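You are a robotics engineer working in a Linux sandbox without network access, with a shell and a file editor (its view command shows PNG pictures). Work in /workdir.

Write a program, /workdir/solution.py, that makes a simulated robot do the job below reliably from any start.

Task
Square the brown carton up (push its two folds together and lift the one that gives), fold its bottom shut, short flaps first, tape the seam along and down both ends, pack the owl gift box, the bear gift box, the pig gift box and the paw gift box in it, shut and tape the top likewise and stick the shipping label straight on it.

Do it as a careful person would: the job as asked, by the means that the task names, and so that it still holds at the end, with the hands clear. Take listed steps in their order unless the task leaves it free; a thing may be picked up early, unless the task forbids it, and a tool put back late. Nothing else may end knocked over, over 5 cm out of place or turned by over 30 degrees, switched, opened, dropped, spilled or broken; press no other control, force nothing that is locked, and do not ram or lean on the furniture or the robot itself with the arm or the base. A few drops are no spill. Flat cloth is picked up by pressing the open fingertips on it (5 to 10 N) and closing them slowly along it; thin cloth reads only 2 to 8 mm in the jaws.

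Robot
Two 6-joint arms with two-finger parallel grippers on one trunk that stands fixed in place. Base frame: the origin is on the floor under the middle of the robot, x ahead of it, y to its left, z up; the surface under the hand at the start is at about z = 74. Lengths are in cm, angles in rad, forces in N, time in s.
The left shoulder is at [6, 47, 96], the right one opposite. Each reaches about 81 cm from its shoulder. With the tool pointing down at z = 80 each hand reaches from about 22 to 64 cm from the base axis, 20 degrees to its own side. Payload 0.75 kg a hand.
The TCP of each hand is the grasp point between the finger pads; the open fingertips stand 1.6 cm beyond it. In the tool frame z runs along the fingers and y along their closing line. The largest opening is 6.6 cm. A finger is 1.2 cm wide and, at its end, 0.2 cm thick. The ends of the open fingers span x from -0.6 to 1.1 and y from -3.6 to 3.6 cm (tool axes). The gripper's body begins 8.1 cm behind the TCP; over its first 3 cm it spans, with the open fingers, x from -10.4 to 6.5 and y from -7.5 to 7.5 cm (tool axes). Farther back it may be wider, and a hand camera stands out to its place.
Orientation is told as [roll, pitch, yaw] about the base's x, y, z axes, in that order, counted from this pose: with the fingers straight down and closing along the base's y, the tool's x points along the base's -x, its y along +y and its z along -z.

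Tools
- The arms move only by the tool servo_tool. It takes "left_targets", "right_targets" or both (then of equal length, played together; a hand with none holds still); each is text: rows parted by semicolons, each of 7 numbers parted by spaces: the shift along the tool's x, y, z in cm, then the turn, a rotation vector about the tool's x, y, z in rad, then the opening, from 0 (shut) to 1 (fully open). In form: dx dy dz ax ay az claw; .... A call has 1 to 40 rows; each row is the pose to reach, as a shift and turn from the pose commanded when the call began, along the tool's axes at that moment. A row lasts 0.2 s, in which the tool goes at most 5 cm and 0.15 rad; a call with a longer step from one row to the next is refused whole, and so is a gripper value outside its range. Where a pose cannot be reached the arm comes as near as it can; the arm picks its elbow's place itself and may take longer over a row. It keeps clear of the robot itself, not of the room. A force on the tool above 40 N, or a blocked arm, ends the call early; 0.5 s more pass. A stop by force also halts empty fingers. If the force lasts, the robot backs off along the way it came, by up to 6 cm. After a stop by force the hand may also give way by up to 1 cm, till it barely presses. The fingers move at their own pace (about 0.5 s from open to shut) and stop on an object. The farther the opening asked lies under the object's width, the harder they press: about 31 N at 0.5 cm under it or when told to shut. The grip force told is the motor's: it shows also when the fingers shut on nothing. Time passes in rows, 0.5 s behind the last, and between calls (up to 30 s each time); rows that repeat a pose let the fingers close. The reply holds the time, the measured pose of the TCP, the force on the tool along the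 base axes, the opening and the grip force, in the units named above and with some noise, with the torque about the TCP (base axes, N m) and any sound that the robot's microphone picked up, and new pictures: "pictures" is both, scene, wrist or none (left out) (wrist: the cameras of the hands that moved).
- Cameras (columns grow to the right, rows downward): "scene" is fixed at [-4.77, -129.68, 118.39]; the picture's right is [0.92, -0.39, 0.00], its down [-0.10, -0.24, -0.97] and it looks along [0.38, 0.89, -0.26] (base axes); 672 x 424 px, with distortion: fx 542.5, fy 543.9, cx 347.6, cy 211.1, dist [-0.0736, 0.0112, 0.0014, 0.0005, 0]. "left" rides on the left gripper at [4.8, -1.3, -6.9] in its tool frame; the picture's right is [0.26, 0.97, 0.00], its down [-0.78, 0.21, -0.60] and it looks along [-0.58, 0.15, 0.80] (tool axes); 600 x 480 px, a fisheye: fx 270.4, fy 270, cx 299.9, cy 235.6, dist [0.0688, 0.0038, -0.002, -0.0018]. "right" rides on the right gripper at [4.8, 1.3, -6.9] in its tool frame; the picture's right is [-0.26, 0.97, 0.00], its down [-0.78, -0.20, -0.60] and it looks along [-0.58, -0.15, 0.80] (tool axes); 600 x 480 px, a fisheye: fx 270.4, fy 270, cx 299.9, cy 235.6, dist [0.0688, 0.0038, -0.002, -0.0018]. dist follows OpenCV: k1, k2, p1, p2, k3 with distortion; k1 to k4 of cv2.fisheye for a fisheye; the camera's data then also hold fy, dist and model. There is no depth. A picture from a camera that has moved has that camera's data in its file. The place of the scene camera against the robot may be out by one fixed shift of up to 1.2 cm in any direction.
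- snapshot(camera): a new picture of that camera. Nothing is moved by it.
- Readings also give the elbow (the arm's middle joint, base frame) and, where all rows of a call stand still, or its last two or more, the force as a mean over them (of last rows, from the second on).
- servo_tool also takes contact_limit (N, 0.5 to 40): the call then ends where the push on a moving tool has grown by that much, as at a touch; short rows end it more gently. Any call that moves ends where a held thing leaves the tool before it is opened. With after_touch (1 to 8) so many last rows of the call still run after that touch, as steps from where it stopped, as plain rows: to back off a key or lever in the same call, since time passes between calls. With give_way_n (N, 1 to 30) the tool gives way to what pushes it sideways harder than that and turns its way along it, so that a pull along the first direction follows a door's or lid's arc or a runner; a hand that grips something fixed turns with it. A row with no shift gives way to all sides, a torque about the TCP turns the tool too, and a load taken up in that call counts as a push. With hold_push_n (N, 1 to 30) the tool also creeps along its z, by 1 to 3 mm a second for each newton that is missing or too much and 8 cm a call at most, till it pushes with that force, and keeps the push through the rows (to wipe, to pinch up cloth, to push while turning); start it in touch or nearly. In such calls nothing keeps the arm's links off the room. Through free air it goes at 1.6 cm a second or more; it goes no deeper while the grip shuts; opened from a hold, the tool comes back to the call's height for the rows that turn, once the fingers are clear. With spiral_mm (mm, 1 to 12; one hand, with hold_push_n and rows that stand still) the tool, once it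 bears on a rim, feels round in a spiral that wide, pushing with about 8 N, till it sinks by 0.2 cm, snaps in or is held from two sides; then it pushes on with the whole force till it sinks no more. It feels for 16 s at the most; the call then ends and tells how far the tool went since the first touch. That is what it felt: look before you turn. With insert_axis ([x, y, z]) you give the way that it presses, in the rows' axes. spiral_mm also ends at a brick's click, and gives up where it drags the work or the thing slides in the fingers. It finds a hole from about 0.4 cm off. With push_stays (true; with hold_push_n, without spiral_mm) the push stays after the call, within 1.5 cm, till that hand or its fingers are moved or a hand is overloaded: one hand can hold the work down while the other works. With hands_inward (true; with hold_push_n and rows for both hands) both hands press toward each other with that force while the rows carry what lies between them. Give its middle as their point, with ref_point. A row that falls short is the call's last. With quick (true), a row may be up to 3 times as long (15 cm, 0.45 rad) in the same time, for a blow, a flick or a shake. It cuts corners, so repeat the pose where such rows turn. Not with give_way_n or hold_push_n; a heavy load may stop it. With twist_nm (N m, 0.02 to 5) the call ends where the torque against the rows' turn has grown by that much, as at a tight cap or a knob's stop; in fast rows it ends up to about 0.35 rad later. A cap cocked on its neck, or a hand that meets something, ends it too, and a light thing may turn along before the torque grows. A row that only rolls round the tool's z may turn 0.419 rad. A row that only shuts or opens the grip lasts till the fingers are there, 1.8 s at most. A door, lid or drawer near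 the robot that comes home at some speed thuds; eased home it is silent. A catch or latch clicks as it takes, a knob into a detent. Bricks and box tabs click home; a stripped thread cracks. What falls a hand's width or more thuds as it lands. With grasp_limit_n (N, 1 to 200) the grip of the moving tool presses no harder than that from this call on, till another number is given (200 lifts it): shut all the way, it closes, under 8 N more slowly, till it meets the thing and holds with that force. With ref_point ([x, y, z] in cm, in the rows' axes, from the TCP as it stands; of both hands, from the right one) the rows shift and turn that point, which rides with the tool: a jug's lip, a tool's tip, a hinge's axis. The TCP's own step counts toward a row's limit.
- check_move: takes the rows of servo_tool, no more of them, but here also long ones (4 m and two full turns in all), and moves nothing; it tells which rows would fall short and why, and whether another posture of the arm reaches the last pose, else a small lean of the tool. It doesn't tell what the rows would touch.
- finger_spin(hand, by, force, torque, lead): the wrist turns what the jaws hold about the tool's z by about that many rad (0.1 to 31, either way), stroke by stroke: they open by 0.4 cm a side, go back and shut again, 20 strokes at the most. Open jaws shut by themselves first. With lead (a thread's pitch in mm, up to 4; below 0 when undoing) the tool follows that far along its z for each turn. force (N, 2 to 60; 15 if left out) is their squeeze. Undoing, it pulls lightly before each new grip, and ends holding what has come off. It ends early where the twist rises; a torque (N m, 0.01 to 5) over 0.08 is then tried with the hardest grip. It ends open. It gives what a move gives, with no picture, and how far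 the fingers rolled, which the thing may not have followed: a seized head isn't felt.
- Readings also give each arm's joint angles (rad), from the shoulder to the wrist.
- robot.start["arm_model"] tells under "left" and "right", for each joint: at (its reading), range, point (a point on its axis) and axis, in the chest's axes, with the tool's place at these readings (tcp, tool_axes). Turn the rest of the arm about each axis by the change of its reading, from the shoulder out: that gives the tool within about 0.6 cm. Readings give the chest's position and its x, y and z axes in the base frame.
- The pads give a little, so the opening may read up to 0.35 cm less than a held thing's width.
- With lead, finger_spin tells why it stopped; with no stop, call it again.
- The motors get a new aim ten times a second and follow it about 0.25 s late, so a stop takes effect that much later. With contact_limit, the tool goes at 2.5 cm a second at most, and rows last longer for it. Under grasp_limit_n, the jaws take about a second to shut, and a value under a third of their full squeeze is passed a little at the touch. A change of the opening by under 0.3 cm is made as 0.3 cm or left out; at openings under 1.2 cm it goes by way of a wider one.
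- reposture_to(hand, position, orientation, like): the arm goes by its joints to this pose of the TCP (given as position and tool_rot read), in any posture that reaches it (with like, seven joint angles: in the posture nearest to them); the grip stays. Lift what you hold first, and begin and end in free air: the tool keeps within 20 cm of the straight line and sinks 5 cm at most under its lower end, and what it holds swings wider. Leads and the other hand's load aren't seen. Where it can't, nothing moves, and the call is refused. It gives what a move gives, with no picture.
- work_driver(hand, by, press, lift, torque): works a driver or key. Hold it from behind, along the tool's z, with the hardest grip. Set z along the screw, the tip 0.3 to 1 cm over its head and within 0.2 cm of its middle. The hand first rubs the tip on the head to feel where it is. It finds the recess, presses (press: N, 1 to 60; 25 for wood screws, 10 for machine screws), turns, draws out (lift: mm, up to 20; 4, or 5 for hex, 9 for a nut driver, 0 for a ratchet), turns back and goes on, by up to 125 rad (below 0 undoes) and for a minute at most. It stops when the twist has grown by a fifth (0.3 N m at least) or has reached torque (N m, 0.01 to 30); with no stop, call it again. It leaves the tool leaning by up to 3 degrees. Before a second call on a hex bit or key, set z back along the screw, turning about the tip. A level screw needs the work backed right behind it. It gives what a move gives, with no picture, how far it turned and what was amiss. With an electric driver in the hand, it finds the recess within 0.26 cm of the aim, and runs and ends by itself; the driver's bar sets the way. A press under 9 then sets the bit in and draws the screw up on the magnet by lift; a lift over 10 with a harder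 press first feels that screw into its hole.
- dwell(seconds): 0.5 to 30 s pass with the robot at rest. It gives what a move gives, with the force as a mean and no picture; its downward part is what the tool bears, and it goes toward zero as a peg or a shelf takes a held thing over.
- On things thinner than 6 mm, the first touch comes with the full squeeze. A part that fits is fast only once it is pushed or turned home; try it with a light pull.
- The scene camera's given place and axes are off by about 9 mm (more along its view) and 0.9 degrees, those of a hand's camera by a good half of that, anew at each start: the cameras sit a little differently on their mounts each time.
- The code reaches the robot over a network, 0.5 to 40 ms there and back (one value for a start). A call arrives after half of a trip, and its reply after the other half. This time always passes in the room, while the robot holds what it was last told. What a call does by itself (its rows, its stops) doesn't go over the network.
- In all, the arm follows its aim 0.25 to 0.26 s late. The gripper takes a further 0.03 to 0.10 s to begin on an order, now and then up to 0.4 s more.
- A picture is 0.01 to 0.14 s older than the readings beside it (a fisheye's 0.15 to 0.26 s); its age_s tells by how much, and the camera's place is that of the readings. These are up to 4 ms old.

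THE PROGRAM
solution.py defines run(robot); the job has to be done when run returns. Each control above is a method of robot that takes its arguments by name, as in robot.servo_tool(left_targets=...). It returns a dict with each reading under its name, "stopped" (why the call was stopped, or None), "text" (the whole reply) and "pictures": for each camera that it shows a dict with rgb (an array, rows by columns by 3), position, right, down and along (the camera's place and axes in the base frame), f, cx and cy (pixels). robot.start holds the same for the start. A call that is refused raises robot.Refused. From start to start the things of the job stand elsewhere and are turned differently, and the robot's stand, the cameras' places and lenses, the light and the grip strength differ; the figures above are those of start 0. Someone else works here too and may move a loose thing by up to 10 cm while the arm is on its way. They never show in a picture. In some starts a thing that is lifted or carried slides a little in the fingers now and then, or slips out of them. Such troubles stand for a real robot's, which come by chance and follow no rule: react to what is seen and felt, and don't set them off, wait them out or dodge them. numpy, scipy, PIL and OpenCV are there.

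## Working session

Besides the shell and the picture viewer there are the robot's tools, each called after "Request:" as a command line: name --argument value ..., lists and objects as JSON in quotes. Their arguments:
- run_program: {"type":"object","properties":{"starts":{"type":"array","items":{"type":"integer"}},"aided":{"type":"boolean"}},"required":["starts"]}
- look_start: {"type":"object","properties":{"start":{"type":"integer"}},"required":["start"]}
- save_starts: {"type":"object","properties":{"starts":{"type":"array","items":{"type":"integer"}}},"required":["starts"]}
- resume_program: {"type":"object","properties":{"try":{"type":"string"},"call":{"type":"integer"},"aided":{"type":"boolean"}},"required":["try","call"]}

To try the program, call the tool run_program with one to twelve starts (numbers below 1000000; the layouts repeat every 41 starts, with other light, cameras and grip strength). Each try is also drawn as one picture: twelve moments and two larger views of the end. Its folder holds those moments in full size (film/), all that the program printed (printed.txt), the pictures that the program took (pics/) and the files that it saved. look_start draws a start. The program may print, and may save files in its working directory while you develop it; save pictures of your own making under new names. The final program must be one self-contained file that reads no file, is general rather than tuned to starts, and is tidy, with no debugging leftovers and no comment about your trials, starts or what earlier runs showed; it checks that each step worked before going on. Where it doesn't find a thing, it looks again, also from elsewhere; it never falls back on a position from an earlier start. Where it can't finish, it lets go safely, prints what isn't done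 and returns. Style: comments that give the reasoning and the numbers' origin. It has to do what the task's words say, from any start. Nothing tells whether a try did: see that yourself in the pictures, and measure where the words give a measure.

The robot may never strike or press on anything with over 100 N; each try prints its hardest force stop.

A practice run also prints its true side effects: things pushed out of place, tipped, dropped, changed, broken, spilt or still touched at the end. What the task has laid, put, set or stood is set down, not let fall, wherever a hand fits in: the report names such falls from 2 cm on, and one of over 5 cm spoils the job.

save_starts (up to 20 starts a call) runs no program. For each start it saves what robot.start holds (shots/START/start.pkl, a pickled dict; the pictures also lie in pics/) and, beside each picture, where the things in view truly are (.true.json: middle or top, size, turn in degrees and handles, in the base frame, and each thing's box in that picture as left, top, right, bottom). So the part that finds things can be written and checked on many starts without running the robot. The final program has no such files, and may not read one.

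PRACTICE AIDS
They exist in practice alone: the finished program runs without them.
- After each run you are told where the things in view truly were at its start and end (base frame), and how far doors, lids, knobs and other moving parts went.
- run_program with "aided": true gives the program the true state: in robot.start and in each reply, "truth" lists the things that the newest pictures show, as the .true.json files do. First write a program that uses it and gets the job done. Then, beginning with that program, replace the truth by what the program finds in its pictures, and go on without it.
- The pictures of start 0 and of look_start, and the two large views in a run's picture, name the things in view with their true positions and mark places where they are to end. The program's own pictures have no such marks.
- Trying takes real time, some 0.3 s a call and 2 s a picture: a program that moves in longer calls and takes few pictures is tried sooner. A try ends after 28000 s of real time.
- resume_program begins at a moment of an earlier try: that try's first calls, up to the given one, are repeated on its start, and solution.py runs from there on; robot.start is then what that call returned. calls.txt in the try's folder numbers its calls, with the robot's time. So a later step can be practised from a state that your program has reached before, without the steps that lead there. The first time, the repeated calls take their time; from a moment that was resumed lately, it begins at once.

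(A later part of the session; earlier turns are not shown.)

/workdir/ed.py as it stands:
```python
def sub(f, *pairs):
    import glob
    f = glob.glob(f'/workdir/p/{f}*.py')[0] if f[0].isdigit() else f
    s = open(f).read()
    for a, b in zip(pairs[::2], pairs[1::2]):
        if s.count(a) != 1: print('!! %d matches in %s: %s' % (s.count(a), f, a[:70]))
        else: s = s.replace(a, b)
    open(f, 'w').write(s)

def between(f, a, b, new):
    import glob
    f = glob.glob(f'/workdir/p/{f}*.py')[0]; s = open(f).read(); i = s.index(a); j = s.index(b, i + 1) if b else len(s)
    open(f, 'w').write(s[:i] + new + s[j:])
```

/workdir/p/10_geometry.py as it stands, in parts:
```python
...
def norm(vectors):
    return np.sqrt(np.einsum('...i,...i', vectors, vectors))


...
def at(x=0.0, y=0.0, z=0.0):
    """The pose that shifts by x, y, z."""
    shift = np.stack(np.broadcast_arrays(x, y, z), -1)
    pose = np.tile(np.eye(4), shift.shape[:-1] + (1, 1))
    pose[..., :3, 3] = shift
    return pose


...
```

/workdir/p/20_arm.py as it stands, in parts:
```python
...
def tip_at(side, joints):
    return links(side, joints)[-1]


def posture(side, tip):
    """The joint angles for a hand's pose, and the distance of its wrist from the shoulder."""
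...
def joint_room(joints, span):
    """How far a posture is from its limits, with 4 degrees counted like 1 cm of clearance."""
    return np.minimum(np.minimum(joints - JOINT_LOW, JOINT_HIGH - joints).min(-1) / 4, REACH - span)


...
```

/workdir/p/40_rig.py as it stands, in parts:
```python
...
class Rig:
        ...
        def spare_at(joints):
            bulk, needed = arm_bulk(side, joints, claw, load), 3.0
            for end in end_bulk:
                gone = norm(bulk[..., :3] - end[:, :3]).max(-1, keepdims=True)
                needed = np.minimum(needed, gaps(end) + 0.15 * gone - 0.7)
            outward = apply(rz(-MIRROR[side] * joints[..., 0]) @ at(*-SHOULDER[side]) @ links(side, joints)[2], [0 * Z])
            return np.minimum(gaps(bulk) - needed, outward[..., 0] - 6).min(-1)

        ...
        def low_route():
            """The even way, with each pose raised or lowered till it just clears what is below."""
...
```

```bash
cd /workdir && sed -n 254,285p p/70_plans*; cat p/60_eyes*; cat d2.py; cat tmp/q.py; cat tmp/add_re.py; cat mk.py
```

```text
    expect(standing, 'no flap stands up to lead the carton by')
    o = options(flap=standing, roll=(90, -90), tilt=(0, -15, 15), short=(0.8, 2.5))
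    flap = o.flap.astype(int)
    share = vec(0, 0, 0.25, 0.5, 0.75, 1, 1)
    track = (at(*np.outer(place(goal.pose) - place(carton.pose), share)) @ carton.pose
             @ rz(share * wrap(yaw(goal.pose) - yaw(carton.pose), 180)))
    creases = track @ carton.creases[flap] @ ry(carton.flaps[flap])
    paths = creases @ at(z=o.short + vec(10, 0, 0, 0, 0, 0, 10)) @ pointing(0, 0, o.roll, o.tilt)
    cost = (o.tilt / 20) ** 2 + o.short / 2 + (carton.flaps[flap] / 40) ** 2
    edge = Block(creases @ at(z=FLAP / 2 - 1.5), vec(0.2, WIDTH, FLAP / 2), 9)
    return scene.best(side, paths, 0.6, scene.blocks('carton') + [edge], o, cost, beside=beside)


# ---- Taping

# The nose-heavy gun may swivel in the fingers until its handle rests against the palm. So the
# hand takes it leaning most of that way, and the carton is taped where both leans are in reach.
GUN_HANG, GUN_STOP = 43, 60


def gun_grip(hang):
    """The hand in the gun's frame: at the front of the handle, which is nearest to its balance,
    and with the camera toward the nose, so that the handle has room to swivel up."""
    return at(4.85) @ pointing(0, hang, 180) @ PAD


def gun_at(x, z, tilt, y=0.0):
    """The gun in the carton's frame, with its roller at x, y, z and its handle `tilt` ahead."""
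    return at(x, y, z) @ ry(90 + tilt) @ rx(-90) @ at(*-Gun.ROLLER)


def plan_take_gun(scene, gun):
# ---- Finding things

# The bounds of each thing's colour less the table's, measured under many lights.
WHITE = (-0.26, 0.0, 0.3), (0.02, 0.22, 9)
PAINTS = {'carton': ((-0.1, -0.9, -1.5), (0.45, -0.09, 1)), 'gun': ((0.42, -0.2, -2), (9, 0.3, 1)),
          'feeder': WHITE, 'label': WHITE,
          'owl': ((-9, 0.0, -2), (-0.27, 0.22, 1)), 'bear': ((-0.2, -9, -1), (0.16, -0.29, 1)),
          'pig': ((0.05, 0.07, -0.6), (0.36, 0.2, 1)), 'paw': ((-0.08, 0.22, -1.2), (0.3, 9, 1))}

# How far off a thing may be: shifts and turns, and for a carton also its skew and its four flaps.
ON_TABLE = vec(1.2, 1.2, 0.03, 0.1, 0.1, 6)
ASKEW = vec(1.2, 1.2, 1, 2.5, 2.5, 6)  # as it seems before the robot is calibrated
STANDING = vec(1.2, 1.2, 0.15, 0.7, 0.7, 5, 3, 12, 12, 12, 12)
LYING = vec(1.5, 2.5, 0.3, 0.2, 0.2, 6, 8, 3, 3, 3, 3)
IN_HAND = vec(0.4, 0.15, 0.4, 1.5, 7, 1.5)
# How far off the robot may be: a camera on its mount, each joint's zero and the arm's foot; and
# what the joints' play adds to that in any one picture.
MOUNT = {'scene': vec(0.7, 0.7, 1.1, 0.7, 0.7, 0.7), **dict.fromkeys(SIDES, vec(0.3, 0.3, 0.4, 0.4, 0.4, 0.4))}
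FAULTS = vec(1.2, 1.2, 1.2, 3, 2, 2, 0.6, 0.6, 0.6)
PLAY = {'scene': vec(0.15, 0.15, 0.15, 0.06, 0.06, 0.06), **dict.fromkeys(SIDES, vec(0.15, 0.15, 0.15, 0.3, 0.3, 0.3))}

Guess = namedtuple('Guess', 'merit thing')  # a merit of 1 is what a right guess usually has


def best_of(*guesses):
    return max(guesses, key=lambda guess: guess.merit)


def shown(view, mask, thing, poses, scale=1.0):
    """For each pose, the share of the thing's painted parts that lies on the mask. What can't be
    seen counts a third."""
    points = np.vstack([apply(part.pose, part.half * lattice(
        *(np.linspace(-0.8, 0.8, int(1.2 + np.sqrt(1.5 * h))) for h in part.half))) for part in thing.painted])
    points = points.mean(0) + scale * (points - points.mean(0))
    return view.sample(np.where(view.clear, mask - 1 / 3, 0), view.project(apply(poses, points))).mean(-1) + 1 / 3


def expected(thing):
    """The thing as it should be, and how far from that it may be."""
    if not isinstance(thing, Carton):
        return thing, ON_TABLE if thing.upright else ASKEW
    if not thing.upright:
        return thing, LYING
    thing = thing.put_at(thing)
    if thing.flaps[list(LONG)].min() > 80:
        return thing.with_flaps(SHORT + LONG, 90), np.r_[STANDING[:7], np.ones(4)]
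    return thing, STANDING


def around(thing, distance, angle):
    x, y, _ = thing.middle[:, None] + np.arange(-distance, distance + 1)
    return x, y, np.arange(-angle, angle + 1, 10)


def likely_poses(view, mask, thing, xs, ys, turns):
    """The few places where the thing's shape best matches a patch of its colour: the patch fills
    the shape, but not the shape enlarged."""
    middle = thing.middle
    spots = lattice(xs, ys, [middle[2]])
    spots = spots[view.sample(ndimage.maximum_filter(mask, 15), view.project(spots)) > 0.5]
    poses = (at(*spots.T)[:, None] @ rz(turns) @ at(*-middle) @ thing.pose).reshape(-1, 4, 4)
    scores = np.concatenate([2 * shown(view, mask, thing, some) - shown(view, mask, thing, some, 1.5)
                             for some in np.array_split(poses, len(poses) // 9000 + 1)])
    for _ in range(8):
        if scores.max(initial=0) > 0.5:
            best = poses[scores.argmax()]
            scores[(norm(place(poses) - place(best)) < 5) & (np.abs(wrap(yaw(poses) - yaw(best))) < 19)] = 0
            yield best


class Eyes:
    def __init__(self, rig):
        self.rig, self.scene = rig, rig.scene
        self.mounts = dict.fromkeys(MOUNT, np.zeros(6))
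        self.views, self.casts = [], {}

    def view(self, camera):
        picture = self.rig.robot.snapshot(camera=camera)['pictures'][camera]
        view = View(camera, picture, np.vstack([hand.bulk() for hand in self.rig.hands.values()]))
        view.given, view.reading = view.pose, camera in SIDES and self.rig.hands[camera].reading
        view.pose = self.true_camera(view, {})
        return view

    def true_camera(self, view, changes):
        """Where a picture was taken from, by the calibration with these changes."""
        camera = view.camera
        pose = view.given @ from_steps(self.mounts[camera] + changes.get((camera, 'mount'), 0) + changes.get(view, 0))
        if camera not in SIDES:
            return pose
        faults = self.rig.hands[camera].faults + changes.get((camera, 'faults'), 0)
        return truly(camera, view.reading, faults) @ inv(view.reading) @ pose

    @lru_cache(maxsize=8)
    def mask(self, view, name):
        """The pixels of a thing's colour. A gift box is a patch of white and its own colour; that
        and the label are filled in where they bear print."""
        def painted(paint):
            return (cv2.inRange(view.colour, *PAINTS[paint] + self.casts[view.camera]) > 0) & view.clear

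        own, white = painted(name), painted('label')
        mask = np.float32(own)
        if name not in ('carton', 'gun'):
            patches = ndimage.label(ndimage.binary_closing(own | white, iterations=2))[0]
            sizes, owns, whites = (np.bincount(patches.ravel(), np.ravel(part)) for part in (patches > 0, own, white))
            mask[:] = 0
            for patch in np.flatnonzero((sizes > 100) & (owns > 0.04 * sizes) & (whites > 0.1 * sizes)):
                hull = cv2.convexHull(cv2.findNonZero(np.uint8(patches == patch)))
                inside = cv2.fillConvexPoly(0 * mask, hull, 1)
                around = cv2.dilate(inside, None, iterations=3) > 0
                if name not in GIFT_SIZES or name == max(GIFT_SIZES, key=lambda g: painted(g)[around].sum()):
                    mask = np.maximum(mask, inside)
        return cv2.GaussianBlur(mask, (0, 0), 2)

    def tried(self, views, name, thing, doubt, frame=None):
        """How good a guess turns out, by its edges and its colour, and the thing as fitted.

        Each picture's evidence is kept apart, so that it can be taken anew once the others have
        narrowed the search.
        """
        varied = partial(thing.varied, frame=at(*place(thing.pose)) if frame is None else frame)
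        evidence, sight, match = {None: (np.diag(doubt ** -2.0), 0 * doubt)}, {}, {}
        for view in views + views * (len(views) > 1):
            evidence.pop(view, None)
            weight, pull = map(sum, zip(*evidence.values()))
            mean, spread, sight[view], match[view] = fit_outline(
                view, lambda values: (view.pose @ from_steps(values[:6]), varied(values[6:])),
                self.scene.blocks(name), np.r_[np.zeros(6), np.linalg.solve(weight, pull)],
                block_diag(np.diag(PLAY[view.camera] ** 2), inv(weight)), self.rig.random)
            if match[view] > 0.35:
                sure = inv(spread[6:, 6:])
                evidence[view] = sure - weight, sure @ mean[6:] - pull
        thing = varied(np.linalg.solve(*map(sum, zip(*evidence.values()))))
        seen = sum(sight.values())
        agreement = sum(sight[view] * match[view] for view in views) / max(seen, 0.4 + 0.5 * seen)
        colour = max(shown(view, self.mask(view, name), thing, thing.pose) for view in views)
        return Guess(agreement / thing.CLEAR * min(0.7 + 0.5 * colour, 1), thing)

    def searched(self, view, name, thing, doubt, *grid):
        return best_of(Guess(0, thing), *(self.tried([view], name, thing.but(pose=pose), doubt)
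                                          for pose in likely_poses(view, self.mask(view, name), thing, *grid)))

    def glance(self, name, *cameras, or_else=(), within=16):
        """Finds a thing anew from where the cameras are, also if someone has moved it. `or_else`
        are other shapes that it may have, such as the one it had before a step."""
        guises = [expected(thing) for thing in (self.scene.things[name], *or_else)]
        self.rig.wait(0.5)  # pictures are up to 0.3 s old
        views = [self.view(camera) for camera in cameras]
        for view, hand in itertools.product(views, self.rig.hands.values()):
            load = moved(hand.now, hand.load.bulk)
            view.clear &= ~view.covered_by(balls(load[:, :3], load[:, 3] + 0.5))
        guess, *others = (self.tried(views, name, *guise) for guise in guises)
        guess = best_of(guess, *(other._replace(merit=other.merit - 0.06) for other in others))
        for (thing, doubt), view in itertools.product(guises, views):
            if guess.merit < 0.9:
                alone = best_of(self.tried([view], name, thing, doubt),
                                self.searched(view, name, thing, doubt, *around(thing, within, thing.PERIOD / 2)))
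                guess = best_of(guess, self.tried(views, name, alone.thing, doubt))
                if view is views[0]:  # from the others it may be hidden by something foreign
                    guess = best_of(guess, alone._replace(merit=alone.merit - 0.15))
        if guess.merit > 0.7:
            self.scene.things[name] = guess.thing
        return guess.merit > 0.7

    def aim(self, side, target, distance, slope, azimuth=None):
        plan = plan_look(self.scene, self.rig.hands[side], self.rig.hands[OTHER[side]].bulk(),
                         target, distance, slope, azimuth)
        if plan.room > 0.5:
            self.rig.travel(side, plan.path[0], 1.0)
        return plan.choice.azimuth

    def find(self, name, side, distance=26, slope=65, or_else=()):
        """Goes to look at a thing; where it isn't found, from farther off and from elsewhere."""
        target = self.scene.things[name].middle
        self.rig.rest(OTHER[side])
        azimuth = None
        for farther, turn in ((0, 50), (8, -100), (12, 50), (16, 0)):
            azimuth = self.aim(side, target, distance + farther, slope, azimuth) + turn
            if self.glance(name, side, 'scene', or_else=or_else, within=18 + farther):
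                return self.scene.things[name]
        raise Trouble(f'the {name} is not found')

    def grip_on(self, side, name, thing, *cameras):
        """Sees how a thing sits in the fingers. Returns the hand's pose in the thing's frame."""
        self.rig.wait(0.5)
        hand, views = self.rig.hands[side], [self.view(camera) for camera in cameras]
        pads, guess = hand.now @ inv(PAD), Guess(0.6, thing.but(pose=hand.now @ inv(hand.load.grip)))
        for swivel in (0, -12, 12, -24, 24, -36, 36):
            if guess.merit < 0.85:
                held = thing.but(pose=pads @ ry(swivel) @ PAD @ inv(hand.load.grip))
                guess = best_of(guess, self.tried(views, name, held, IN_HAND, pads))
        hand.hold(thing, inv(guess.thing.pose) @ hand.now)
        return hand.load.grip

    def sees_paint(self, name, side):
        """Whether a thing's colour is still where it was."""
        self.rig.wait(0.5)
        view, thing = self.view(side), self.scene.things[name]
        return shown(view, self.mask(view, name), thing, thing.pose) > 0.55

    def sees_tape(self, side, end):
        """Whether tape runs from 3 cm down that end well onto the seam. It makes the board's blue
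        0.4 to 0.6 weaker than it is 5.5 cm to either side, except farther off, where it glares."""
        pose = self.scene.things['carton'].pose
        self.rig.rest(OTHER[side])
        self.aim(side, place(pose @ at(8 * end)), 24, 45, yaw(pose) + 90 + 90 * end)
        self.glance('carton', side, 'scene')
        line = vec(*((LENGTH + BOARD, 0, z) for z in (-3, -1.5)), *((x, 0, 0) for x in (10, 8, 6)))
        points = line * (end, 1, 1) + np.outer((-1, 1, -5.5, 5.5), Y)[:, None]
        view = self.view(side)
        pixels = view.project(apply(self.scene.things['carton'].pose, points))
        blue, clear = view.sample(view.colour[..., 1], pixels), view.sample(view.clear, pixels).min(0) > 0.9
        return (blue[:2].mean(0) < blue[2:].mean(0) - 0.15)[clear].all()

    def survey(self):
        """Finds the things, and calibrates the robot by seeing them from many postures."""
        shapes = {'carton': Flat(at(z=TABLE)), 'gun': Gun(at(z=TABLE + Gun.HEIGHT)),
                  'feeder': Feeder(at(z=TABLE + Feeder.HEIGHT)),
                  **{name: Gift(at(z=TABLE + size[2] / 2), size) for name, size in GIFT_SIZES.items()}}
        self.views = [self.view(camera) for camera in (LEFT, RIGHT, 'scene')]
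        looks = map(self.look_down, lattice((40, 52, 30), (36, 18, -2, -26, -55), [TABLE]))
        first = self.views[:2] + list(itertools.islice(looks, 5))
        self.find_casts()
        best = dict.fromkeys(shapes, Guess(0, None))
        for count, view in enumerate(itertools.chain(first, looks), 1):
            for name, shape in shapes.items():
                turns = np.arange(0, shape.PERIOD, 10) - shape.PERIOD / 2
                best[name] = best_of(best[name], self.searched(
                    view, name, shape, ON_TABLE, range(20, 72), range(-85, 45), turns))
            missing = [name for name, guess in best.items() if guess.merit < 0.95 - count / 60]
            if count >= len(first) and not missing:
                break
        expect(not missing, 'not found: ' + ', '.join(missing))
        self.scene.things.update({name: guess.thing for name, guess in best.items()})
        map_table(self.scene, self.views)
        for side in (RIGHT, LEFT):
            self.rig.rest(OTHER[side])
            for pose in plan_tour(self.scene, side, self.rig.hands[OTHER[side]].bulk(), self.rig.random):
                self.rig.travel(side, pose, 1.0)
< truncated lines 271-291 >
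...ill_view(self, side):
        self.rig.wait(0.5)
        self.views.append(self.view(side))
        return self.views[-1]

    def calibrate(self):
        """Finds each thing in each picture by itself, and then the faults that make all pictures
        agree best. Outlines that stay far off count less and less."""
        things, sights = self.scene.things, {}
        for view, (name, thing) in itertools.product(self.views, things.items()):
            merit, thing = self.searched(view, name, thing, ASKEW, *around(thing, 6, 10))
            if merit > 0.65:
                sights.setdefault(view, {})[name] = Sight(view, view.pose, thing, self.scene.blocks(name))
        doubts = {**dict.fromkeys(things, ON_TABLE * (4, 4, 1, 1, 1, 2)),
                  **{(camera, 'mount'): doubt for camera, doubt in MOUNT.items()},
                  **{(side, 'faults'): FAULTS for side in SIDES},
                  **{view: PLAY[view.camera] for view in self.views}}
        spreads = np.concatenate(list(doubts.values()))
        index = dict(zip(doubts, np.split(np.arange(len(spreads)), np.cumsum(list(map(len, doubts.values()))))))

        def changes(values):
            return {key: (spreads * values)[i] for key, i in index.items()}

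        def fitted(name, changed):
            return things[name].varied(changed[name], at(*place(things[name].pose)))

        def misfits(view, changed):
            pose = self.true_camera(view, changed)
            return np.concatenate([sight.shifts(pose, fitted(name, changed)) for name, sight in sights[view].items()])

        values = 0 * spreads
        for pixels in (60, 20, 8, 4, 3):
            weight, pull = np.eye(len(values)), -values
            for view, seen in sights.items():
                keys = index.keys() & {view, (view.camera, 'mount'), (view.camera, 'faults'), *seen}
                basis = np.eye(len(values))[np.concatenate([index[key] for key in keys])]
                off = misfits(view, changes(values))
                levers = slopes(lambda step: misfits(view, changes(values + step @ basis)), 0 * basis[:, 0]) @ basis
                trust = np.concatenate([sight.weights for sight in seen.values()]) / (1 + (off / pixels) ** 2) ** 2 / 2
                weight, pull = weight + levers.T * trust @ levers, pull - levers.T * trust @ off
            values = values + np.linalg.solve(weight, pull)
        changed = changes(values)
        things.update({name: fitted(name, changed) for name in things})
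        for view in self.views:
            view.pose = self.true_camera(view, changed)
        for camera in MOUNT:
            self.mounts[camera] = self.mounts[camera] + changed[camera, 'mount']
        for side, hand in self.rig.hands.items():
            hand.correct(changed[side, 'faults'])


import pickle, glob, json, sys, os, time
from PIL import Image
for _f in sorted(glob.glob('/workdir/p/[1-8]*.py')): exec(compile(open(_f).read(), _f, 'exec'))
np.set_printoptions(suppress=True, linewidth=200, precision=2)
def rdir(n=None):
    return sorted(glob.glob('/workdir/runs/*'))[-1] if n is None else glob.glob('/workdir/runs/%03d_start%s' % (n if isinstance(n, tuple) else (int(n), '*')))[0]
def picture(f):
    d = json.load(open(f[:-4] + '.json')); d['rgb'] = np.array(Image.open(f).convert('RGB')); return d
def load(f): return View(f[:-4].split('_')[-1], picture(f))
def shot(n):
    T = {}
    for f in glob.glob(f'/workdir/shots/{n}/pics/*.true.json'):
        for t in json.load(open(f))['things']: T[t['name']] = t
    return pickle.load(open(f'/workdir/shots/{n}/start.pkl', 'rb')), T
def sheet(ims, cols=3, w=600, names=None, out='/workdir/tmp/a.png'):
    o = []
    for k, im in enumerate(ims):
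        name = str(names[k]) if names else ''
        if isinstance(im, str):
            name = name or os.path.basename(im)[:-4]
            f = im; im = np.array(Image.open(im).convert('RGB'))
            if f.endswith('left.png') or f.endswith('right.png'): im = im[::-1, ::-1]
        if im.ndim == 2: im = np.dstack([np.uint8(np.clip(im * 255., 0, 255))] * 3)
        im = cv2.resize(np.ascontiguousarray(im), (w, int(im.shape[0] * w / im.shape[1])), interpolation=cv2.INTER_AREA if w < im.shape[1] else cv2.INTER_CUBIC)
        cv2.putText(im, name, (4, 14), 0, 0.45, (255, 255, 0), 1, cv2.LINE_AA)
        o.append(im)
    rows = [o[i:i + cols] for i in range(0, len(o), cols)]
    hs = [max(i.shape[0] for i in r) for r in rows]
    W = np.zeros((sum(hs), w * min(cols, len(o)), 3), np.uint8); y = 0
    for r, h in zip(rows, hs):
        for k, im in enumerate(r): W[y:y + im.shape[0], k * w:(k + 1) * w] = im
        y += h
    Image.fromarray(W).save(out)
exec(open('/workdir/truth.py').read())
def start_views(S):
    arms = np.vstack([Hand(s, S).bulk() for s in SIDES])
    return [View(c, S['pictures'][c], arms) for c in ('left', 'right', 'scene')]
def start_scene(n):
    f = f'/workdir/tmp/scene{n}.pkl'
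    S, T = shot(n); sc = Scene()
    for k in (*GIFT_SIZES, 'feeder', 'flat'): sc.things[k.replace('flat', 'carton')] = true_thing(T, k)
    if os.path.exists(f):
        G, sc.edge, sc.bare = pickle.load(open(f, 'rb')); sc.things['gun'] = Gun(G); return S, sc
    V = start_views(S); v = V[2]
    # register the scene camera by the true boxes' pixels, then find the gun by its red parts
    red = np.float32((v.colour[..., 0] > .65) & (v.colour[..., 1] > -.35))
    o = options(x=np.arange(20, 62, .7), y=np.arange(-80, -32, .7), a=np.arange(-30, 46, 3))
    P = np.vstack([lattice(np.linspace(-5.7, 6, 9), (-.9, .9), (-1.3, 1.5)), Gun.HUB + place(rz(np.arange(0, 360, 15)) @ at(3.3, 0, 2.8))])
    G = (at(o.x, o.y, 76.9) @ rz(o.a))[:, 0]
    s = np.concatenate([v.sample(cv2.GaussianBlur(red, (0, 0), 1.5), v.project(apply(g, P))).mean(1) for g in np.array_split(G, 8)])
    sc.things['gun'] = Gun(G[s.argmax()])
    map_table(sc, V)
    pickle.dump((G[s.argmax()], sc.edge, sc.bare), open(f, 'wb'))
    return S, sc
def draw(sc, extra=(), dots=None, k=2):
    im = np.dstack([np.where(sc.bare > 0, 255, 170)] * 3).astype(np.uint8)
    im[MAP_X[:, None] < np.polyval(sc.edge, MAP_Y)] = (200, 220, 255)
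    im = cv2.resize(im[::-1, ::-1].copy(), None, fx=k / 2, fy=k / 2, interpolation=cv2.INTER_NEAREST)
    px = lambda P: np.int32(np.c_[(MAP_Y[-1] - P[:, 1]), (MAP_X[-1] - P[:, 0])] * k)
    if dots is not None:
        for p in px(dots): cv2.circle(im, tuple(map(int, p)), 0, (255, 120, 255))
    for col, bl in [((0, 0, 0), sc.blocks())] + [(c, t.blocks()) for c, t in zip([(255, 0, 0), (0, 160, 0), (0, 0, 255), (200, 120, 0)], extra)]:
        for b in bl: cv2.polylines(im, [cv2.convexHull(px(apply(b.pose, lattice(*[(-h, h) for h in b.half]))))], True, col, 1)
    return im
def overlay(v, pose, dashes, blocks=(), col=(0, 255, 0), k=1, im=None):
    im = cv2.resize(v.rgb, None, fx=k, fy=k, interpolation=cv2.INTER_CUBIC) if im is None else im
    d = dashes[~hidden(place(pose), dashes.mean(1), blocks)]
    for a, b in (v.project(d, pose) + .5) * k - .5:
        cv2.line(im, tuple(np.int32(16 * a).tolist()), tuple(np.int32(16 * (a + .5 * (b - a))).tolist()), col, 1, cv2.LINE_AA, 4)
    return im
def pmap(f, xs):
    from multiprocessing import Pool
    with Pool(2) as p: return p.map(f, xs)
def old_log(r):
    """yields (n, reply, truth so far) of an experiment run"""
    T = {}
    for e in pickle.load(open(rdir(r) + '/log.pkl', 'rb')):
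        t = e['reply'].get('truth') or []
        now = {x['name']: x for x in (t['things'] if isinstance(t, dict) else t)}
        T = {**T, **now}
        yield e['n'], e['reply'], T
def bare_bulk(reply): return np.vstack([Hand(s, reply).bulk() for s in SIDES])
import zlib
def log_of(r):
    d = rdir(r); L = pickle.load(open(d + '/log.pkl', 'rb'))
    if not os.path.exists(d + '/crc.pkl'):
        pickle.dump({zlib.crc32(np.array(Image.open(f).convert('RGB')).tobytes()): f for f in glob.glob(d + '/pics/*.png')}, open(d + '/crc.pkl', 'wb'))
    F = pickle.load(open(d + '/crc.pkl', 'rb'))
    for s in L['shots']: s['file'] = F.get(s['crc'])
    return L
def eyes_of(n):
    S, T = shot(n); rig = Rig(SimpleNamespace(start=S), Scene()); E = Eyes(rig); E.views = [E.view(c, S) for c in (LEFT, RIGHT, 'scene')]; E.find_casts(); return E, T
def err(th, tr):
    if tr is None: return vec(0, 0, 0)
    per = 90 if isinstance(th, Gift) and th.half[0] == th.half[1] else th.PERIOD
    return vec(*(place(th.pose) - place(tr.pose))[:2], wrap(yaw(th.pose) - yaw(tr.pose), per))
SHAPES = {'carton': Flat(at(z=TABLE)), 'gun': Gun(at(z=TABLE + Gun.HEIGHT)), 'feeder': Feeder(at(z=TABLE + Feeder.HEIGHT)), **{name: Gift(at(z=TABLE + size[2] / 2), size) for name, size in GIFT_SIZES.items()}}
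def show(v, *things, k=1, mask=None):
    im = cv2.resize(v.rgb if mask is None else np.uint8(v.rgb * (1 - .6 * mask[..., None]) + .6 * mask[..., None] * (255, 0, 255)), None, fx=k, fy=k, interpolation=cv2.INTER_CUBIC)
    for t, c in zip(things, [(0, 255, 0), (255, 0, 0), (0, 160, 255)] + [(255, 255, 0)] * 9):
        if t is not None: overlay(v, v.pose, apply(t.pose, t.outline), t.blocks(), c, k, im)
    return im
def thaw(x):
    if not isinstance(x, tuple): return x
    if x[0] == 'Gift': return Gift(x[1]['pose'], 2 * x[1]['half'])
    t = object.__new__(globals()[x[0]]); vars(t).update(x[1]); return t
def job_at(r, k):
    L = log_of(r); S = L['states'][k]; n = int(rdir(r).split('start')[-1]) % 41
    job = Job(SimpleNamespace(Refused=KeyError, start=shot(min(n, 39))[0])); job.things.update({k: thaw(v) for k, v in S['things'].items()}); job.scene.edge, job.scene.bare = S['map']; job.eyes.mounts, job.eyes.casts = S['eyes']
    for k, v in S['job'].items(): setattr(job, k, thaw(v))
    for s, h in job.rig.hands.items(): vars(h).update(S['hands'][s])
    return job, L
def surveyed(r):
    """Eyes of a run just before calibration"""
    L = log_of(r); C = L['states']['cal']; F = pickle.load(open(rdir(r) + '/crc.pkl', 'rb'))
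    E = object.__new__(Eyes); E.scene = Scene(); E.rig = Rig(SimpleNamespace(start=shot(0)[0]), E.scene); E.mounts = dict.fromkeys(MOUNT, np.zeros(6)); E.views = []
    for c, crc, reading, arms in C['views']:
        v = View(c, picture(F[crc]), arms); v.given, v.reading = v.pose, reading; E.views.append(v)
    E.scene.things.update({k: thaw(v) for k, v in C['things'].items()}); E.casts = C.get('casts') or L['states'][1]['eyes'][1]
    return E, C['T']
def look_at(r, k, L=None):
    """(eyes, views, before, after, true, look) of a logged look"""
    L = L or log_of(r); F = pickle.load(open(rdir(r) + '/crc.pkl', 'rb')); l = L['looks'][k]; V = []
    for c, crc, pose in l['views']: v = View(c, picture(F[crc]), l['arms']); v.pose = pose; V.append(v)
    E = object.__new__(Eyes); E.scene = SimpleNamespace(blocks=lambda *a: [Block(*b) for b in l['others']], things={l['name']: thaw(l['before'])}); E.casts = l['casts']
    E.rig = SimpleNamespace(random=np.random.default_rng(0), wait=lambda s: 0, hands={s: SimpleNamespace(now=l.get('tip')) for s in SIDES}); E.view = lambda c: [v for v in V if v.camera == c][0]
    return E, V, thaw(l['before']), thaw(l['after']), thaw(l['true']), l
def looks_sheet(r, ks, w=450, cols=4):
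    ims = []
    for k in ks:
        E, V, b, a, t, l = look_at(r, k); ims += [show(v, a, t)[::-1, ::-1] if v.camera in SIDES else show(v, a, t) for v in V]
    sheet(ims, cols, w)
def trace(r, t0, t1, side=RIGHT, F=np.eye(4), P=np.eye(4)):
    for rep, h in log_of(r)['calls']:
        if t0 <= rep['t'] <= t1:
            a, n, f = h[side]; R = F[:3, :3].T
            print(rep['t'], 'aim', place(inv(F) @ a @ P).round(1), 'miss', (R @ place((n - a) @ P)).round(1), '%.0f°' % apart(a, n)[1], 'F', (R @ f).round(), 'felt', -(R @ rep[side + '_wrist_force']).round(), rep.get('heard') or '')
def film(r, t):
    return min(glob.glob(rdir(r) + '/film/*'), key=lambda f: abs(float(f.split('_')[-1][:-5]) - t))
def legs(r, end='top', t0=0):
    last = None
    for s in log_of(r)['shots']:
        if s['reply']['t'] < t0: continue
        v = tuple(round(s['T'].get(f'brown carton {n} {end} flap', {'now': np.nan})['now'], 1) for n in ('left', 'right', 'front', 'back'))
        if v != last: print(int(s['reply']['t']), v, end='; ')
        last = v
    print()

def freeze(x): return (type(x).__name__, {k: v for k, v in vars(x).items() if k != 'parts'}) if isinstance(x, Thing) else x
def dry_at(n, k):
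    S = pickle.load(open(f'/workdir/tmp/dry{n}_{k}.pkl', 'rb')); job = Job(SimpleNamespace(Refused=KeyError, start=shot(n)[0]))
    job.things.update({k: thaw(v) for k, v in S['things'].items()}); job.scene.edge, job.scene.bare = S['map']
    for k, v in S['job'].items(): setattr(job, k, thaw(v))
    return job
exec(open('d2.py').read())
np.set_printoptions(precision=0)
for s in (50,58,59,44,93,64,54,78):
  for k in (7,16):
    try: job,L=job_at((96,s),k)
    except KeyError: continue
    rig=job.rig; gun=job.things['gun']; p=plan_take_gun(job.scene,gun); h=rig.right
    h.now=h.aim=p.path[-1]; job.carry(RIGHT,'gun',print); h.claw=.3; g0=h.load.grip; o=[]
    job.carton=job.carton.with_flaps(range(4),90)
    for sw in (0,15):
      g=at(4.85)@ry(-sw)@at(-4.85)@g0; h.hold(gun,g); nose=at(24.3,0,-2.9)
      rig.left.now=plan_hold(job.scene,job.carton)[0].path[1]
      for a,b in ((at(z=8)@p.path[-1],job.carton.pose@gun_at(*TAPE_START[0,:3])@g),(job.carton.pose@gun_at(*TAPE_OFF[-1,:3])@g,at(z=5)@gun.pose@nose@ry(sw)@inv(nose)@g)):
        h.aim=a; R=rig.route(h,b,.3); J=np.concatenate([np.linspace(u,v,20) for u,v in zip(R,R[1:])]); G=tip_at(RIGHT,J)@inv(g); P=apply(G,[Gun.BALANCE])[:,0]
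        o.append('n%d len%3.0f z%.0f j%3.0f'%(len(R),norm(np.diff(P,axis=0)).sum(),P[:,2].max()-74,np.abs(np.diff(R,axis=0)).max())); rig.left.now=REST[LEFT]
    print(s,k,' | '.join(o))
_restore = restore
def restore(job, S):
    _restore(job, S)
    for h in job.rig.hands.values(): h.read(job.rig.robot.start); h.halt(); h.claw = 0
    job.carton = raised(Flat(at(43,-7,TABLE) @ rz(21)), 35)
"""mk.py [final] | mk.py [from=RUN:STEP] [last=K] [rescue=1] [quiet=1] [add=file]"""
import sys, glob, pickle, zlib, py_compile
A = dict(a.split('=') if '=' in a else (a, 1) for a in sys.argv[1:])
s = ''.join(open(f).read() for f in sorted(glob.glob('/workdir/p/[1-8]*.py')))
if 'final' not in A:
    res, first = None, 0
    if 'from' in A:
        r, first = A['from'].split(':'); d = glob.glob('/workdir/runs/' + (r.replace('.', '_start') if '.' in r else r + '*'))[0]; S = pickle.load(open(d + '/log.pkl', 'rb'))['states'][int(first)]
        res = zlib.compress(pickle.dumps(S)); print('resume', d.split('/')[-1], 'call', S['call'])
    s += ''.join(open('/workdir/' + f).read() for f in ['truth.py', 'dev_log.py', 'dev_job.py'] + ([A['add']] if 'add' in A else []))
    s += f"\nRESUME = {res!r}\nFIRST, LAST, RESCUE, QUIET = {first}, {A.get('last', 99)}, {A.get('rescue', 0)}, {A.get('quiet', 0)}\n"
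open('/workdir/solution.py', 'w').write(s); py_compile.compile('/workdir/solution.py', doraise=True)
```

```bash
cd /workdir && cat p/20_arm.py; cat dev_job.py; export OMP_NUM_THREADS=1 OPENBLAS_NUM_THREADS=1; time python3 tmp/q.py
```

```text
# ==== The arms ====================================================================================
# Lengths and ranges are those of robot.start["arm_model"]. Of the seven joints that are read the
# third never moves and is left out. The wrist is kept bent one way (joint 5 above zero), so that
# each pose has one posture and no move passes the straight wrist, where the joints would jump.

SIDES = LEFT, RIGHT = 'left', 'right'
OTHER = {LEFT: RIGHT, RIGHT: LEFT}
MIRROR = {LEFT: -1, RIGHT: 1}
SHOULDER = {LEFT: vec(6, 47, 96), RIGHT: vec(6, -47, 96)}
UPPER_ARM, CRANK, FOREARM = np.hypot(30, 6), atan2(6, 30), 30.0
REACH = 60.0  # shoulder to wrist; the arm is straight at 60.6
JOINT_LOW, JOINT_HIGH = vec(-175, -104, 11, -175, 6, -175), vec(175, 70, 178, 175, 126, 175)
TIP = at(0.25, 0, 1.6)  # from the TCP to the point between the fingers' ends
WRIST_TO_TIP = ry(90) @ at(z=19.97) @ TIP


def links(side, joints):
    """Poses of the upper arm's crank, the elbow, the wrist and the fingertips."""
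    q = np.moveaxis(joints, -1, 0)
    m = MIRROR[side]
    crank = at(*SHOULDER[side]) @ rz(m * q[0]) @ ry(q[1]) @ at(z=30)
    elbow = crank @ at(6) @ ry(q[2] - 90)
    wrist = elbow @ at(FOREARM) @ rx(m * q[3]) @ ry(q[4]) @ rx(m * q[5])
    return crank, elbow, wrist, wrist @ WRIST_TO_TIP


def tip_at(side, joints):
    return links(side, joints)[-1]


def posture(side, tip):
    """The joint angles for a hand's pose, and the distance of its wrist from the shoulder."""
    wrist = at(*-SHOULDER[side]) @ tip @ inv(WRIST_TO_TIP)
    x, y, z = np.moveaxis(place(wrist), -1, 0)
    span = norm(place(wrist))
    bend = np.degrees(np.arccos(np.clip(
        (span ** 2 - UPPER_ARM ** 2 - FOREARM ** 2) / (2 * UPPER_ARM * FOREARM), -1, 1)))
    waist = atan2(y, x)
    lean = atan2(np.hypot(x, y), z) - atan2(FOREARM * sin(bend), UPPER_ARM + FOREARM * cos(bend))
    w = ry(90 - lean - bend) @ rz(-waist) @ wrist
    m = MIRROR[side]
    return np.stack([m * waist, lean - CRANK, bend + CRANK,
                     m * atan2(w[..., 1, 0], -w[..., 2, 0]),
                     np.degrees(np.arccos(np.clip(w[..., 0, 0], -1, 1))),
                     m * atan2(w[..., 0, 1], w[..., 0, 2])], -1), span


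def truly(side, reading, faults):
    """Where a hand is, given the faults of its six joints' zeros and of its foot's place."""
    return at(*faults[6:]) @ tip_at(side, posture(side, reading)[0] + faults[:6])


def joint_room(joints, span):
    """How far a posture is from its limits, with 4 degrees counted like 1 cm of clearance."""
    return np.minimum(np.minimum(joints - JOINT_LOW, JOINT_HIGH - joints).min(-1) / 4, REACH - span)


# Bulk is told by balls: x, y, z, radius and depth, which is how far behind the fingertips the ball
# lies. What is carried has depth 0, like the fingertips: it may touch what is worked on.

def balls(centres, radius, depth=0.0):
    centres = np.asarray(centres, float)
    ones = np.ones(centres.shape[:-1])
    return np.concatenate([centres, np.stack([ones * radius, ones * depth], -1)], -1)


def moved(pose, bulk):
    return balls(apply(pose, bulk[..., :3]), bulk[..., 3], bulk[..., 4])


def hand_part(*rows):
    rows = np.array(rows, float)
    return balls(rows[:, :3], rows[:, 3], -rows[:, 2])


NOTHING = np.zeros((0, 5))
# A finger is a wedge: its back flares by 22 degrees, its sides by 12.
FINGER = hand_part(*[(x, r, z, r) for x in (-0.4, 0.4) for r, z in
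                     ((0.3, -0.3), (0.5, -1.3), (0.8, -2.6), (1.25, -4.3), (1.9, -6.6))],
                   (-0.2, 2, -8.8, 2.1))
# The rail that the fingers run on, the motor behind it, and the bracket opposite the camera.
PALM = hand_part(*[(x, y, -11, 1.7) for x in (-1.15, 0.65) for y in np.linspace(-6.2, 6.2, 5)],
                 *[(-0.25, 0, z, 3.2) for z in (-13.6, -16.1, -18.6, -21.6)],
                 (3, 0, -10.4, 1.5), (-4.8, 0, -14.1, 2),
                 (-10, -1, -11.2, 1.5), (-10, 1, -11.2, 1.5), (-8.9, 0, -13.2, 2.9))
CAMERA = {side: vec(4.8, 1.3 * MIRROR[side], -6.9) - place(TIP) for side in SIDES}
ROD_RADII = [3.2] * 3 + [2.4] * 4 + [3.6, 3.2] + [2.4] * 4  # from the wrist toward the shoulder


def hand_bulk(side, claw, load=NOTHING):
    finger = FINGER + vec(0, 3.3 * claw, 0, 0, 0)
    camera = hand_part((*CAMERA[side] + (0.5, 0, -0.7), 1.4))
    return np.vstack([finger, finger * (1, -1, 1, 1, 1), camera, PALM, load])


def arm_bulk(side, joints, claw, load=NOTHING):
    """The balls of the forearm and upper arm, then those of the hand and its load."""
    crank, elbow, wrist, tip = links(side, joints)
    crank, elbow, wrist = (place(link)[..., None, :] for link in (crank, elbow, wrist))
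    share = np.linspace(0, 1, 8)[:, None]
    rods = np.concatenate([wrist + share * (elbow - wrist),
                           crank + share[:5] * (SHOULDER[side] - crank)], -2)
    return np.concatenate([balls(rods, ROD_RADII, 99), moved(tip, hand_bulk(side, claw, load))], -2)


def gap_between(some, others):
    """The least gap between two sets of balls."""
    a, b = some[..., :3], others[..., :3]
    square = ((a * a).sum(-1)[..., None] + (b * b).sum(-1)[..., None, :]
              - 2 * a @ np.swapaxes(b, -1, -2))
    gaps = np.sqrt(np.maximum(square, 0)) - some[..., 3, None] - others[..., None, :, 3]
    return gaps.min((-1, -2), initial=99)


def gap_to_itself(bulk, load):
    """The gap of the hand's bracket and load from the arm that bears them."""
    return gap_between(bulk[..., -1 - len(load):, :], bulk[..., 2:len(ROD_RADII), :])




# ======== DEV: truth comparison, resume ========
DEV.n = 0
class Proxy:
    def __init__(s, robot): s.robot, s.start, s.Refused = robot, robot.start, robot.Refused
    def __getattr__(s, k):
        def call(**kw):
            r = getattr(s.robot, k)(**kw); DEV.n += 1
            if k == 'snapshot': note(r)
            return r
        return call
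def truth_of(name, guess, age=1.0):
    T = {k: v for k, v in DEV.T.items() if v['t'] > DEV.t - age}
    try: return true_thing(T, 'flat' if isinstance(guess, Flat) else name, guess)
    except Exception as e: say('truth?', repr(e))
def off(th, tr):
    if tr is None: return '(no truth) at', np.r_[place(th.pose), yaw(th.pose)]
    per = 90 if isinstance(th, Gift) and th.half[0] == th.half[1] else th.PERIOD
    r = ['err', np.r_[place(th.pose) - place(tr.pose), wrap(yaw(th.pose) - yaw(tr.pose), per)]]
    if isinstance(th, Carton): r += [np.r_[th.skew - tr.skew, th.flaps - tr.flaps].round().astype(int), 'true', np.r_[place(tr.pose), yaw(tr.pose)], np.r_[tr.skew, tr.flaps].round().astype(int)]
    return r
_view, _tried, _glance, _grip_on, _survey, _approach, _grip, _press = Eyes.view, Eyes.tried, Eyes.glance, Eyes.grip_on, Eyes.survey, Job.reach, Rig.grip, Rig.press
def view(self, camera):
    v = _view(self, camera); v.arms = np.vstack([h.bulk() for h in self.rig.hands.values()]); v.crc = zlib.crc32(np.ascontiguousarray(v.rgb).tobytes()); DEV.views = getattr(DEV, 'views', [])[-5:] + [v]; return v
def tried(self, *a, **k):
    g = _tried(self, *a, **k); DEV.merits = getattr(DEV, 'merits', []) + [g.merit]; DEV.tried = (getattr(DEV, 'tried', []) + [g.thing])[-len(DEV.merits):]; return g
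def record(self, kind, name, cameras, before, after, **more):
    tr = truth_of(name, after)
    DEV.looks.append(dict(kind=kind, name=name, t=DEV.t, before=freeze(before), after=freeze(after), true=freeze(tr), views=[(v.camera, v.crc, v.pose) for v in DEV.views[-len(cameras):]],
        arms=np.vstack([h.bulk() for h in self.rig.hands.values()]), others=[tuple(b) for b in self.scene.blocks(name)], casts=self.casts, **more))
    return tr
def glance(self, name, *cameras, **k):
    before, DEV.merits = self.scene.things[name], []
    ok = _glance(self, name, *cameras, **k); th = self.scene.things[name]
    tr = record(self, 'glance', name, cameras, before, th, or_else=[freeze(x) for x in k.get('or_else', ())])
    bad = tr is not None and (not ok or apart(th.pose, tr.pose)[0] > .7 or isinstance(th, Carton) and np.abs(np.r_[th.flaps - tr.flaps, 3 * (th.skew - tr.skew)]).max() > 11)
    if bad or not ok or not QUIET or isinstance(th, Carton) and (not near(before.pose, th.pose, 1.5, 4) or np.abs(before.flaps - th.flaps).max() > 8):
        say('#%d' % (len(DEV.looks) - 1), 'BAD' if bad else 'see' if ok else 'MISS', name, ''.join(c[0] for c in cameras), max([m for m, t in zip(DEV.merits, DEV.tried) if t is th] or DEV.merits[:1]), *off(th, tr))
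    if bad and RESCUE: self.scene.things[name] = tr; return True
    return ok
def grip_on(self, side, name, thing, *cameras, **k):
    grip = self.rig.hands[side].load.grip; DEV.merits = []; g = _grip_on(self, side, name, thing, *cameras, **k); tip = self.rig.hands[side].now; th = thing.but(pose=tip @ inv(g))
    tr = record(self, 'grip', name, cameras, thing.but(pose=tip @ inv(grip)), th, tip=tip)
    if name == 'gun' or not QUIET or not near(g, grip, .5, 4) or max(DEV.merits) < .7:
        say('#%d grip' % (len(DEV.looks) - 1), name, max(DEV.merits), to_steps(inv(g) @ grip), *(('roller err', place(th.pose @ at(*Gun.ROLLER)) - place(tr.pose @ at(*Gun.ROLLER))) if tr and name == 'gun' else ()))
    return g
def survey(self):
    _survey(self)
    say('faults', *[h.faults for h in self.rig.hands.values()]); say(*[x for k, th in self.scene.things.items() for x in (k, off(th, truth_of(k, th, 999))[1])])
_calibrate = Eyes.calibrate
def calibrate(self):
    DEV.states['cal'] = dict(things={k: freeze(v) for k, v in self.scene.things.items()}, views=[(v.camera, v.crc, v.reading, v.arms) for v in self.views], T=DEV.T, casts=self.casts); _calibrate(self)
Eyes.calibrate = calibrate
def approach(self, *a, **k):
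    plans = _approach(self, *a, **k)
    for p in plans:
        if p.room < (.5 if QUIET else 1): say('  ', tell(p))
    return plans
def grip(self, side, claw, *a):
    w = _grip(self, side, claw, *a)
    if claw == 0 and not QUIET: say('  width', w, 'miss', self.hands[side].miss)
    return w
def press(self, side, pose, *a):
    f = _press(self, side, pose, *a)
    if not QUIET or apart(f, pose)[0] > .6: say('  press', side, place(f) - place(pose))
    return f
Eyes.view, Eyes.tried, Eyes.glance, Eyes.grip_on, Eyes.survey, Job.reach, Rig.grip, Rig.press = view, tried, glance, grip_on, survey, approach, grip, press
def freeze(x): return (type(x).__name__, {k: v for k, v in vars(x).items() if k != 'parts'}) if isinstance(x, Thing) else x
def thaw(x):
    if not isinstance(x, tuple): return x
    if x[0] == 'Gift': return Gift(x[1]['pose'], 2 * x[1]['half'])
    t = object.__new__(globals()[x[0]]); vars(t).update(x[1]); return t
KEPT = ('folding', 'taping', 'packing', 'packer', 'needed')
def save(job):
    return dict(call=DEV.n, t=DEV.t, things={k: freeze(v) for k, v in job.things.items()}, map=(job.scene.edge, job.scene.bare), eyes=(dict(job.eyes.mounts), job.eyes.casts), job={k: freeze(getattr(job, k)) for k in KEPT},
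        hands={s: {k: v for k, v in vars(h).items() if k != 'load'} for s, h in job.rig.hands.items()})
def restore(job, S):
    DEV.n = S['call']; job.things.update({k: thaw(v) for k, v in S['things'].items()}); job.scene.edge, job.scene.bare = S['map']; job.eyes.mounts, job.eyes.casts = S['eyes']
    for k, v in S['job'].items(): setattr(job, k, thaw(v))
    for s, h in job.rig.hands.items(): vars(h).update(S['hands'][s])
_einit = Eyes.__init__
def einit(self, rig):
    if RESUME: self.rig, self.scene, self.views = rig, rig.scene, []
    else: _einit(self, rig)
Eyes.__init__ = einit
_steps = Job.steps
def steps(job):
    if RESUME: restore(job, pickle.loads(zlib.decompress(RESUME)))
    def wrapped(k, title, step):
        def go():
            DEV.states.setdefault(k, save(job)); say('==', k, title)
            try: step()
            except job.troubles as e: say('TROUBLE', e, '<', ' '.join(f'{f.name}:{f.lineno}' for f in traceback.extract_tb(e.__traceback__)[1:-1])); raise
        return title, go
    return [wrapped(k, *s) for k, s in enumerate(_steps(job)) if FIRST <= k <= LAST]
Job.steps = steps
_run = run
def run(robot): dev_run(Proxy(robot), _run)
def watch(cls, name, fmt=lambda self, r, *a, **k: [r]):
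    f = getattr(cls, name)
    def g(self, *a, **k):
        r = f(self, *a, **k); o = fmt(self, r, *a, **k)
        if o is not None: say(' ', name, *o)
        return r
    setattr(cls, name, g)
watch(Job, 'touch_table', lambda self, r, *a: [r] if abs(r) > .4 else None)
def peek(rig, tag='peek'):
    rig.robot.snapshot(camera='scene'); th = rig.scene.things.get('carton'); tr = truth_of('carton', th if isinstance(th, Carton) else lying(th))
    if tr: say('  ', tag, np.r_[place(tr.pose), yaw(tr.pose)], np.r_[tr.skew, tr.flaps].round().astype(int))
    return tr
watch(Rig, 'wait', lambda self, r, s: peek(self, 'held') and None if s > 5 and not QUIET else None)
watch(Eyes, 'sees_tape', lambda self, r, *a: None if r else [r, a])
_let_go = Job.let_go
def let_go(self):
    try: _let_go(self)
    except Exception as e: say('LET GO', repr(e), '<', ' '.join(f'{f.name}:{f.lineno}' for f in traceback.extract_tb(e.__traceback__)[1:-1])); raise
Job.let_go = let_go
50 7 n26 len 59 z26 j 10 | n26 len 89 z38 j 14 | n26 len 54 z26 j 11 | n4 len101 z44 j 66
58 7 n26 len 53 z28 j 18 | n26 len 75 z38 j 12 | n26 len 46 z27 j 12 | n26 len 77 z38 j 11
59 7 n26 len 55 z29 j 21 | n26 len 71 z37 j 16 | n4 len 41 z27 j 48 | n26 len 74 z38 j 13
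59 16 n26 len 45 z22 j 22 | n26 len 69 z30 j 18 | n26 len 45 z22 j 14 | n26 len 69 z30 j 13
44 7 n26 len 52 z29 j 16 | n26 len 69 z37 j 13 | n4 len 78 z50 j 75 | n4 len108 z46 j 75
44 16 n26 len 47 z21 j 16 | n26 len 65 z30 j 10 | n26 len 44 z21 j 13 | n26 len 64 z30 j  8
93 7 n26 len 66 z29 j 24 | n26 len 89 z37 j 24 | n26 len 78 z31 j 15 | n4 len121 z52 j104
93 16 n26 len 59 z22 j 28 | n26 len 87 z29 j 28 | n26 len 67 z25 j 21 | n26 len 84 z29 j 37
64 7 n26 len 67 z30 j 28 | n4 len138 z72 j169 | n26 len 83 z34 j 30 | n26 len 83 z36 j 69
64 16 n26 len 60 z26 j 30 | n26 len 80 z29 j 44 | n26 len 75 z33 j 40 | n26 len 80 z29 j 53
54 7 n26 len 72 z28 j 24 | n26 len 90 z37 j 27 | n26 len 85 z33 j 19 | n26 len 94 z37 j 22
54 16 n26 len 65 z23 j 25 | n26 len 87 z30 j 28 | n26 len 74 z31 j 21 | n26 len 90 z29 j 24
78 7 n26 len 56 z29 j 22 | n26 len 76 z37 j 16 | n26 len 57 z27 j 12 | n26 len 81 z38 j 17
78 16 n26 len 51 z19 j 23 | n26 len 73 z30 j 18 | n26 len 54 z20 j 13 | n26 len 75 z30 j 16
real	0m4.501s
user	0m4.111s
sys	0m0.368s
```

```bash
cd /workdir && cat > tmp/e.py <<'EOF'
from ed import *
between('40', '        def low_route():', '        # A load is carried low', '''        def low_route():
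            """The even way, with each pose raised or lowered to be low, free and near the one before."""
            heights = np.arange(-40, 25, 2)
            joints, span = posture(side, at(z=heights) @ tip_at(side, np.linspace(*ends, 24))[1:-1, None])
            lack = np.maximum(least_joint_room - joint_room(joints, span), -spare_at(joints))
            routes, sums = ends[None, :1], 0
            for stage, costs in zip([*joints, ends[1:]], [*heights + 60 * np.maximum(lack + 1, 0) ** 2, 0]):
                totals = sums + norm(stage[:, None] - routes[:, -1]) ** 2 / 12
                routes, sums = np.hstack([routes[totals.argmin(1)], stage[:, None]]), totals.min(1) + costs
            return routes[0]

''')
EOF
PYTHONPATH=. python3 tmp/e.py; grep -n "A load is carried low" -B14 -A3 p/40_rig.py | tail -8; export OMP_NUM_THREADS=1 OPENBLAS_NUM_THREADS=1; time python3 tmp/q.py
```

```text
227-                totals = sums + norm(stage[:, None] - routes[:, -1]) ** 2 / 12
228-                routes, sums = np.hstack([routes[totals.argmin(1)], stage[:, None]]), totals.min(1) + costs
229-            return routes[0]
230-
231:        # A load is carried low, so that it doesn't fall far if it slips.
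232-        for route in [low_route(), ends] if hand.load.weight else [ends]:
233-            if spare(route[None], 120 // len(route))[0] >= 0:
234-                return route
50 7 n24 len 55 z26 j 10 | n24 len 88 z38 j 11 | n24 len 55 z26 j  7 | n4 len101 z44 j 66
58 7 n24 len 46 z29 j 11 | n24 len 74 z38 j 11 | n24 len 49 z29 j  9 | n4 len105 z48 j 72
59 7 n24 len 46 z29 j 11 | n24 len 70 z37 j 12 | n24 len 47 z29 j 10 | n24 len 70 z37 j  9
59 16 n24 len 37 z22 j 11 | n24 len 66 z30 j 12 | n24 len 39 z22 j  9 | n24 len 66 z30 j  9
44 7 n24 len 45 z29 j 11 | n24 len 68 z37 j 10 | n24 len 44 z28 j  9 | n4 len 99 z49 j 65
44 16 n24 len 39 z21 j 11 | n24 len 64 z30 j  9 | n24 len 41 z21 j  9 | n24 len 62 z30 j  7
93 7 n24 len 47 z29 j 13 | n24 len 84 z37 j 17 | n24 len 59 z31 j 11 | n24 len 85 z38 j 23
93 16 n24 len 43 z22 j 12 | n24 len 81 z29 j 18 | n24 len 52 z25 j 11 | n24 len 82 z30 j 24
64 7 n24 len 48 z30 j 20 | n4 len138 z72 j169 | n4 len126 z72 j 99 | n4 len116 z51 j120
64 16 n24 len 51 z26 j 20 | n4 len123 z58 j172 | n4 len106 z62 j 83 | n4 len108 z45 j121
54 7 n24 len 65 z30 j 11 | n4 len142 z71 j154 | n24 len 75 z33 j 13 | n4 len122 z57 j 64
54 16 n24 len 59 z24 j 13 | n24 len 80 z30 j 19 | n24 len 70 z31 j 14 | n24 len 83 z30 j 20
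78 7 n24 len 51 z29 j 11 | n24 len 75 z38 j 13 | n24 len 56 z27 j 13 | n24 len 74 z37 j 12
78 16 n24 len 48 z21 j 11 | n24 len 71 z30 j 14 | n24 len 53 z21 j 10 | n24 len 71 z30 j 12
real	0m5.121s
user	0m4.666s
sys	0m0.423s
```

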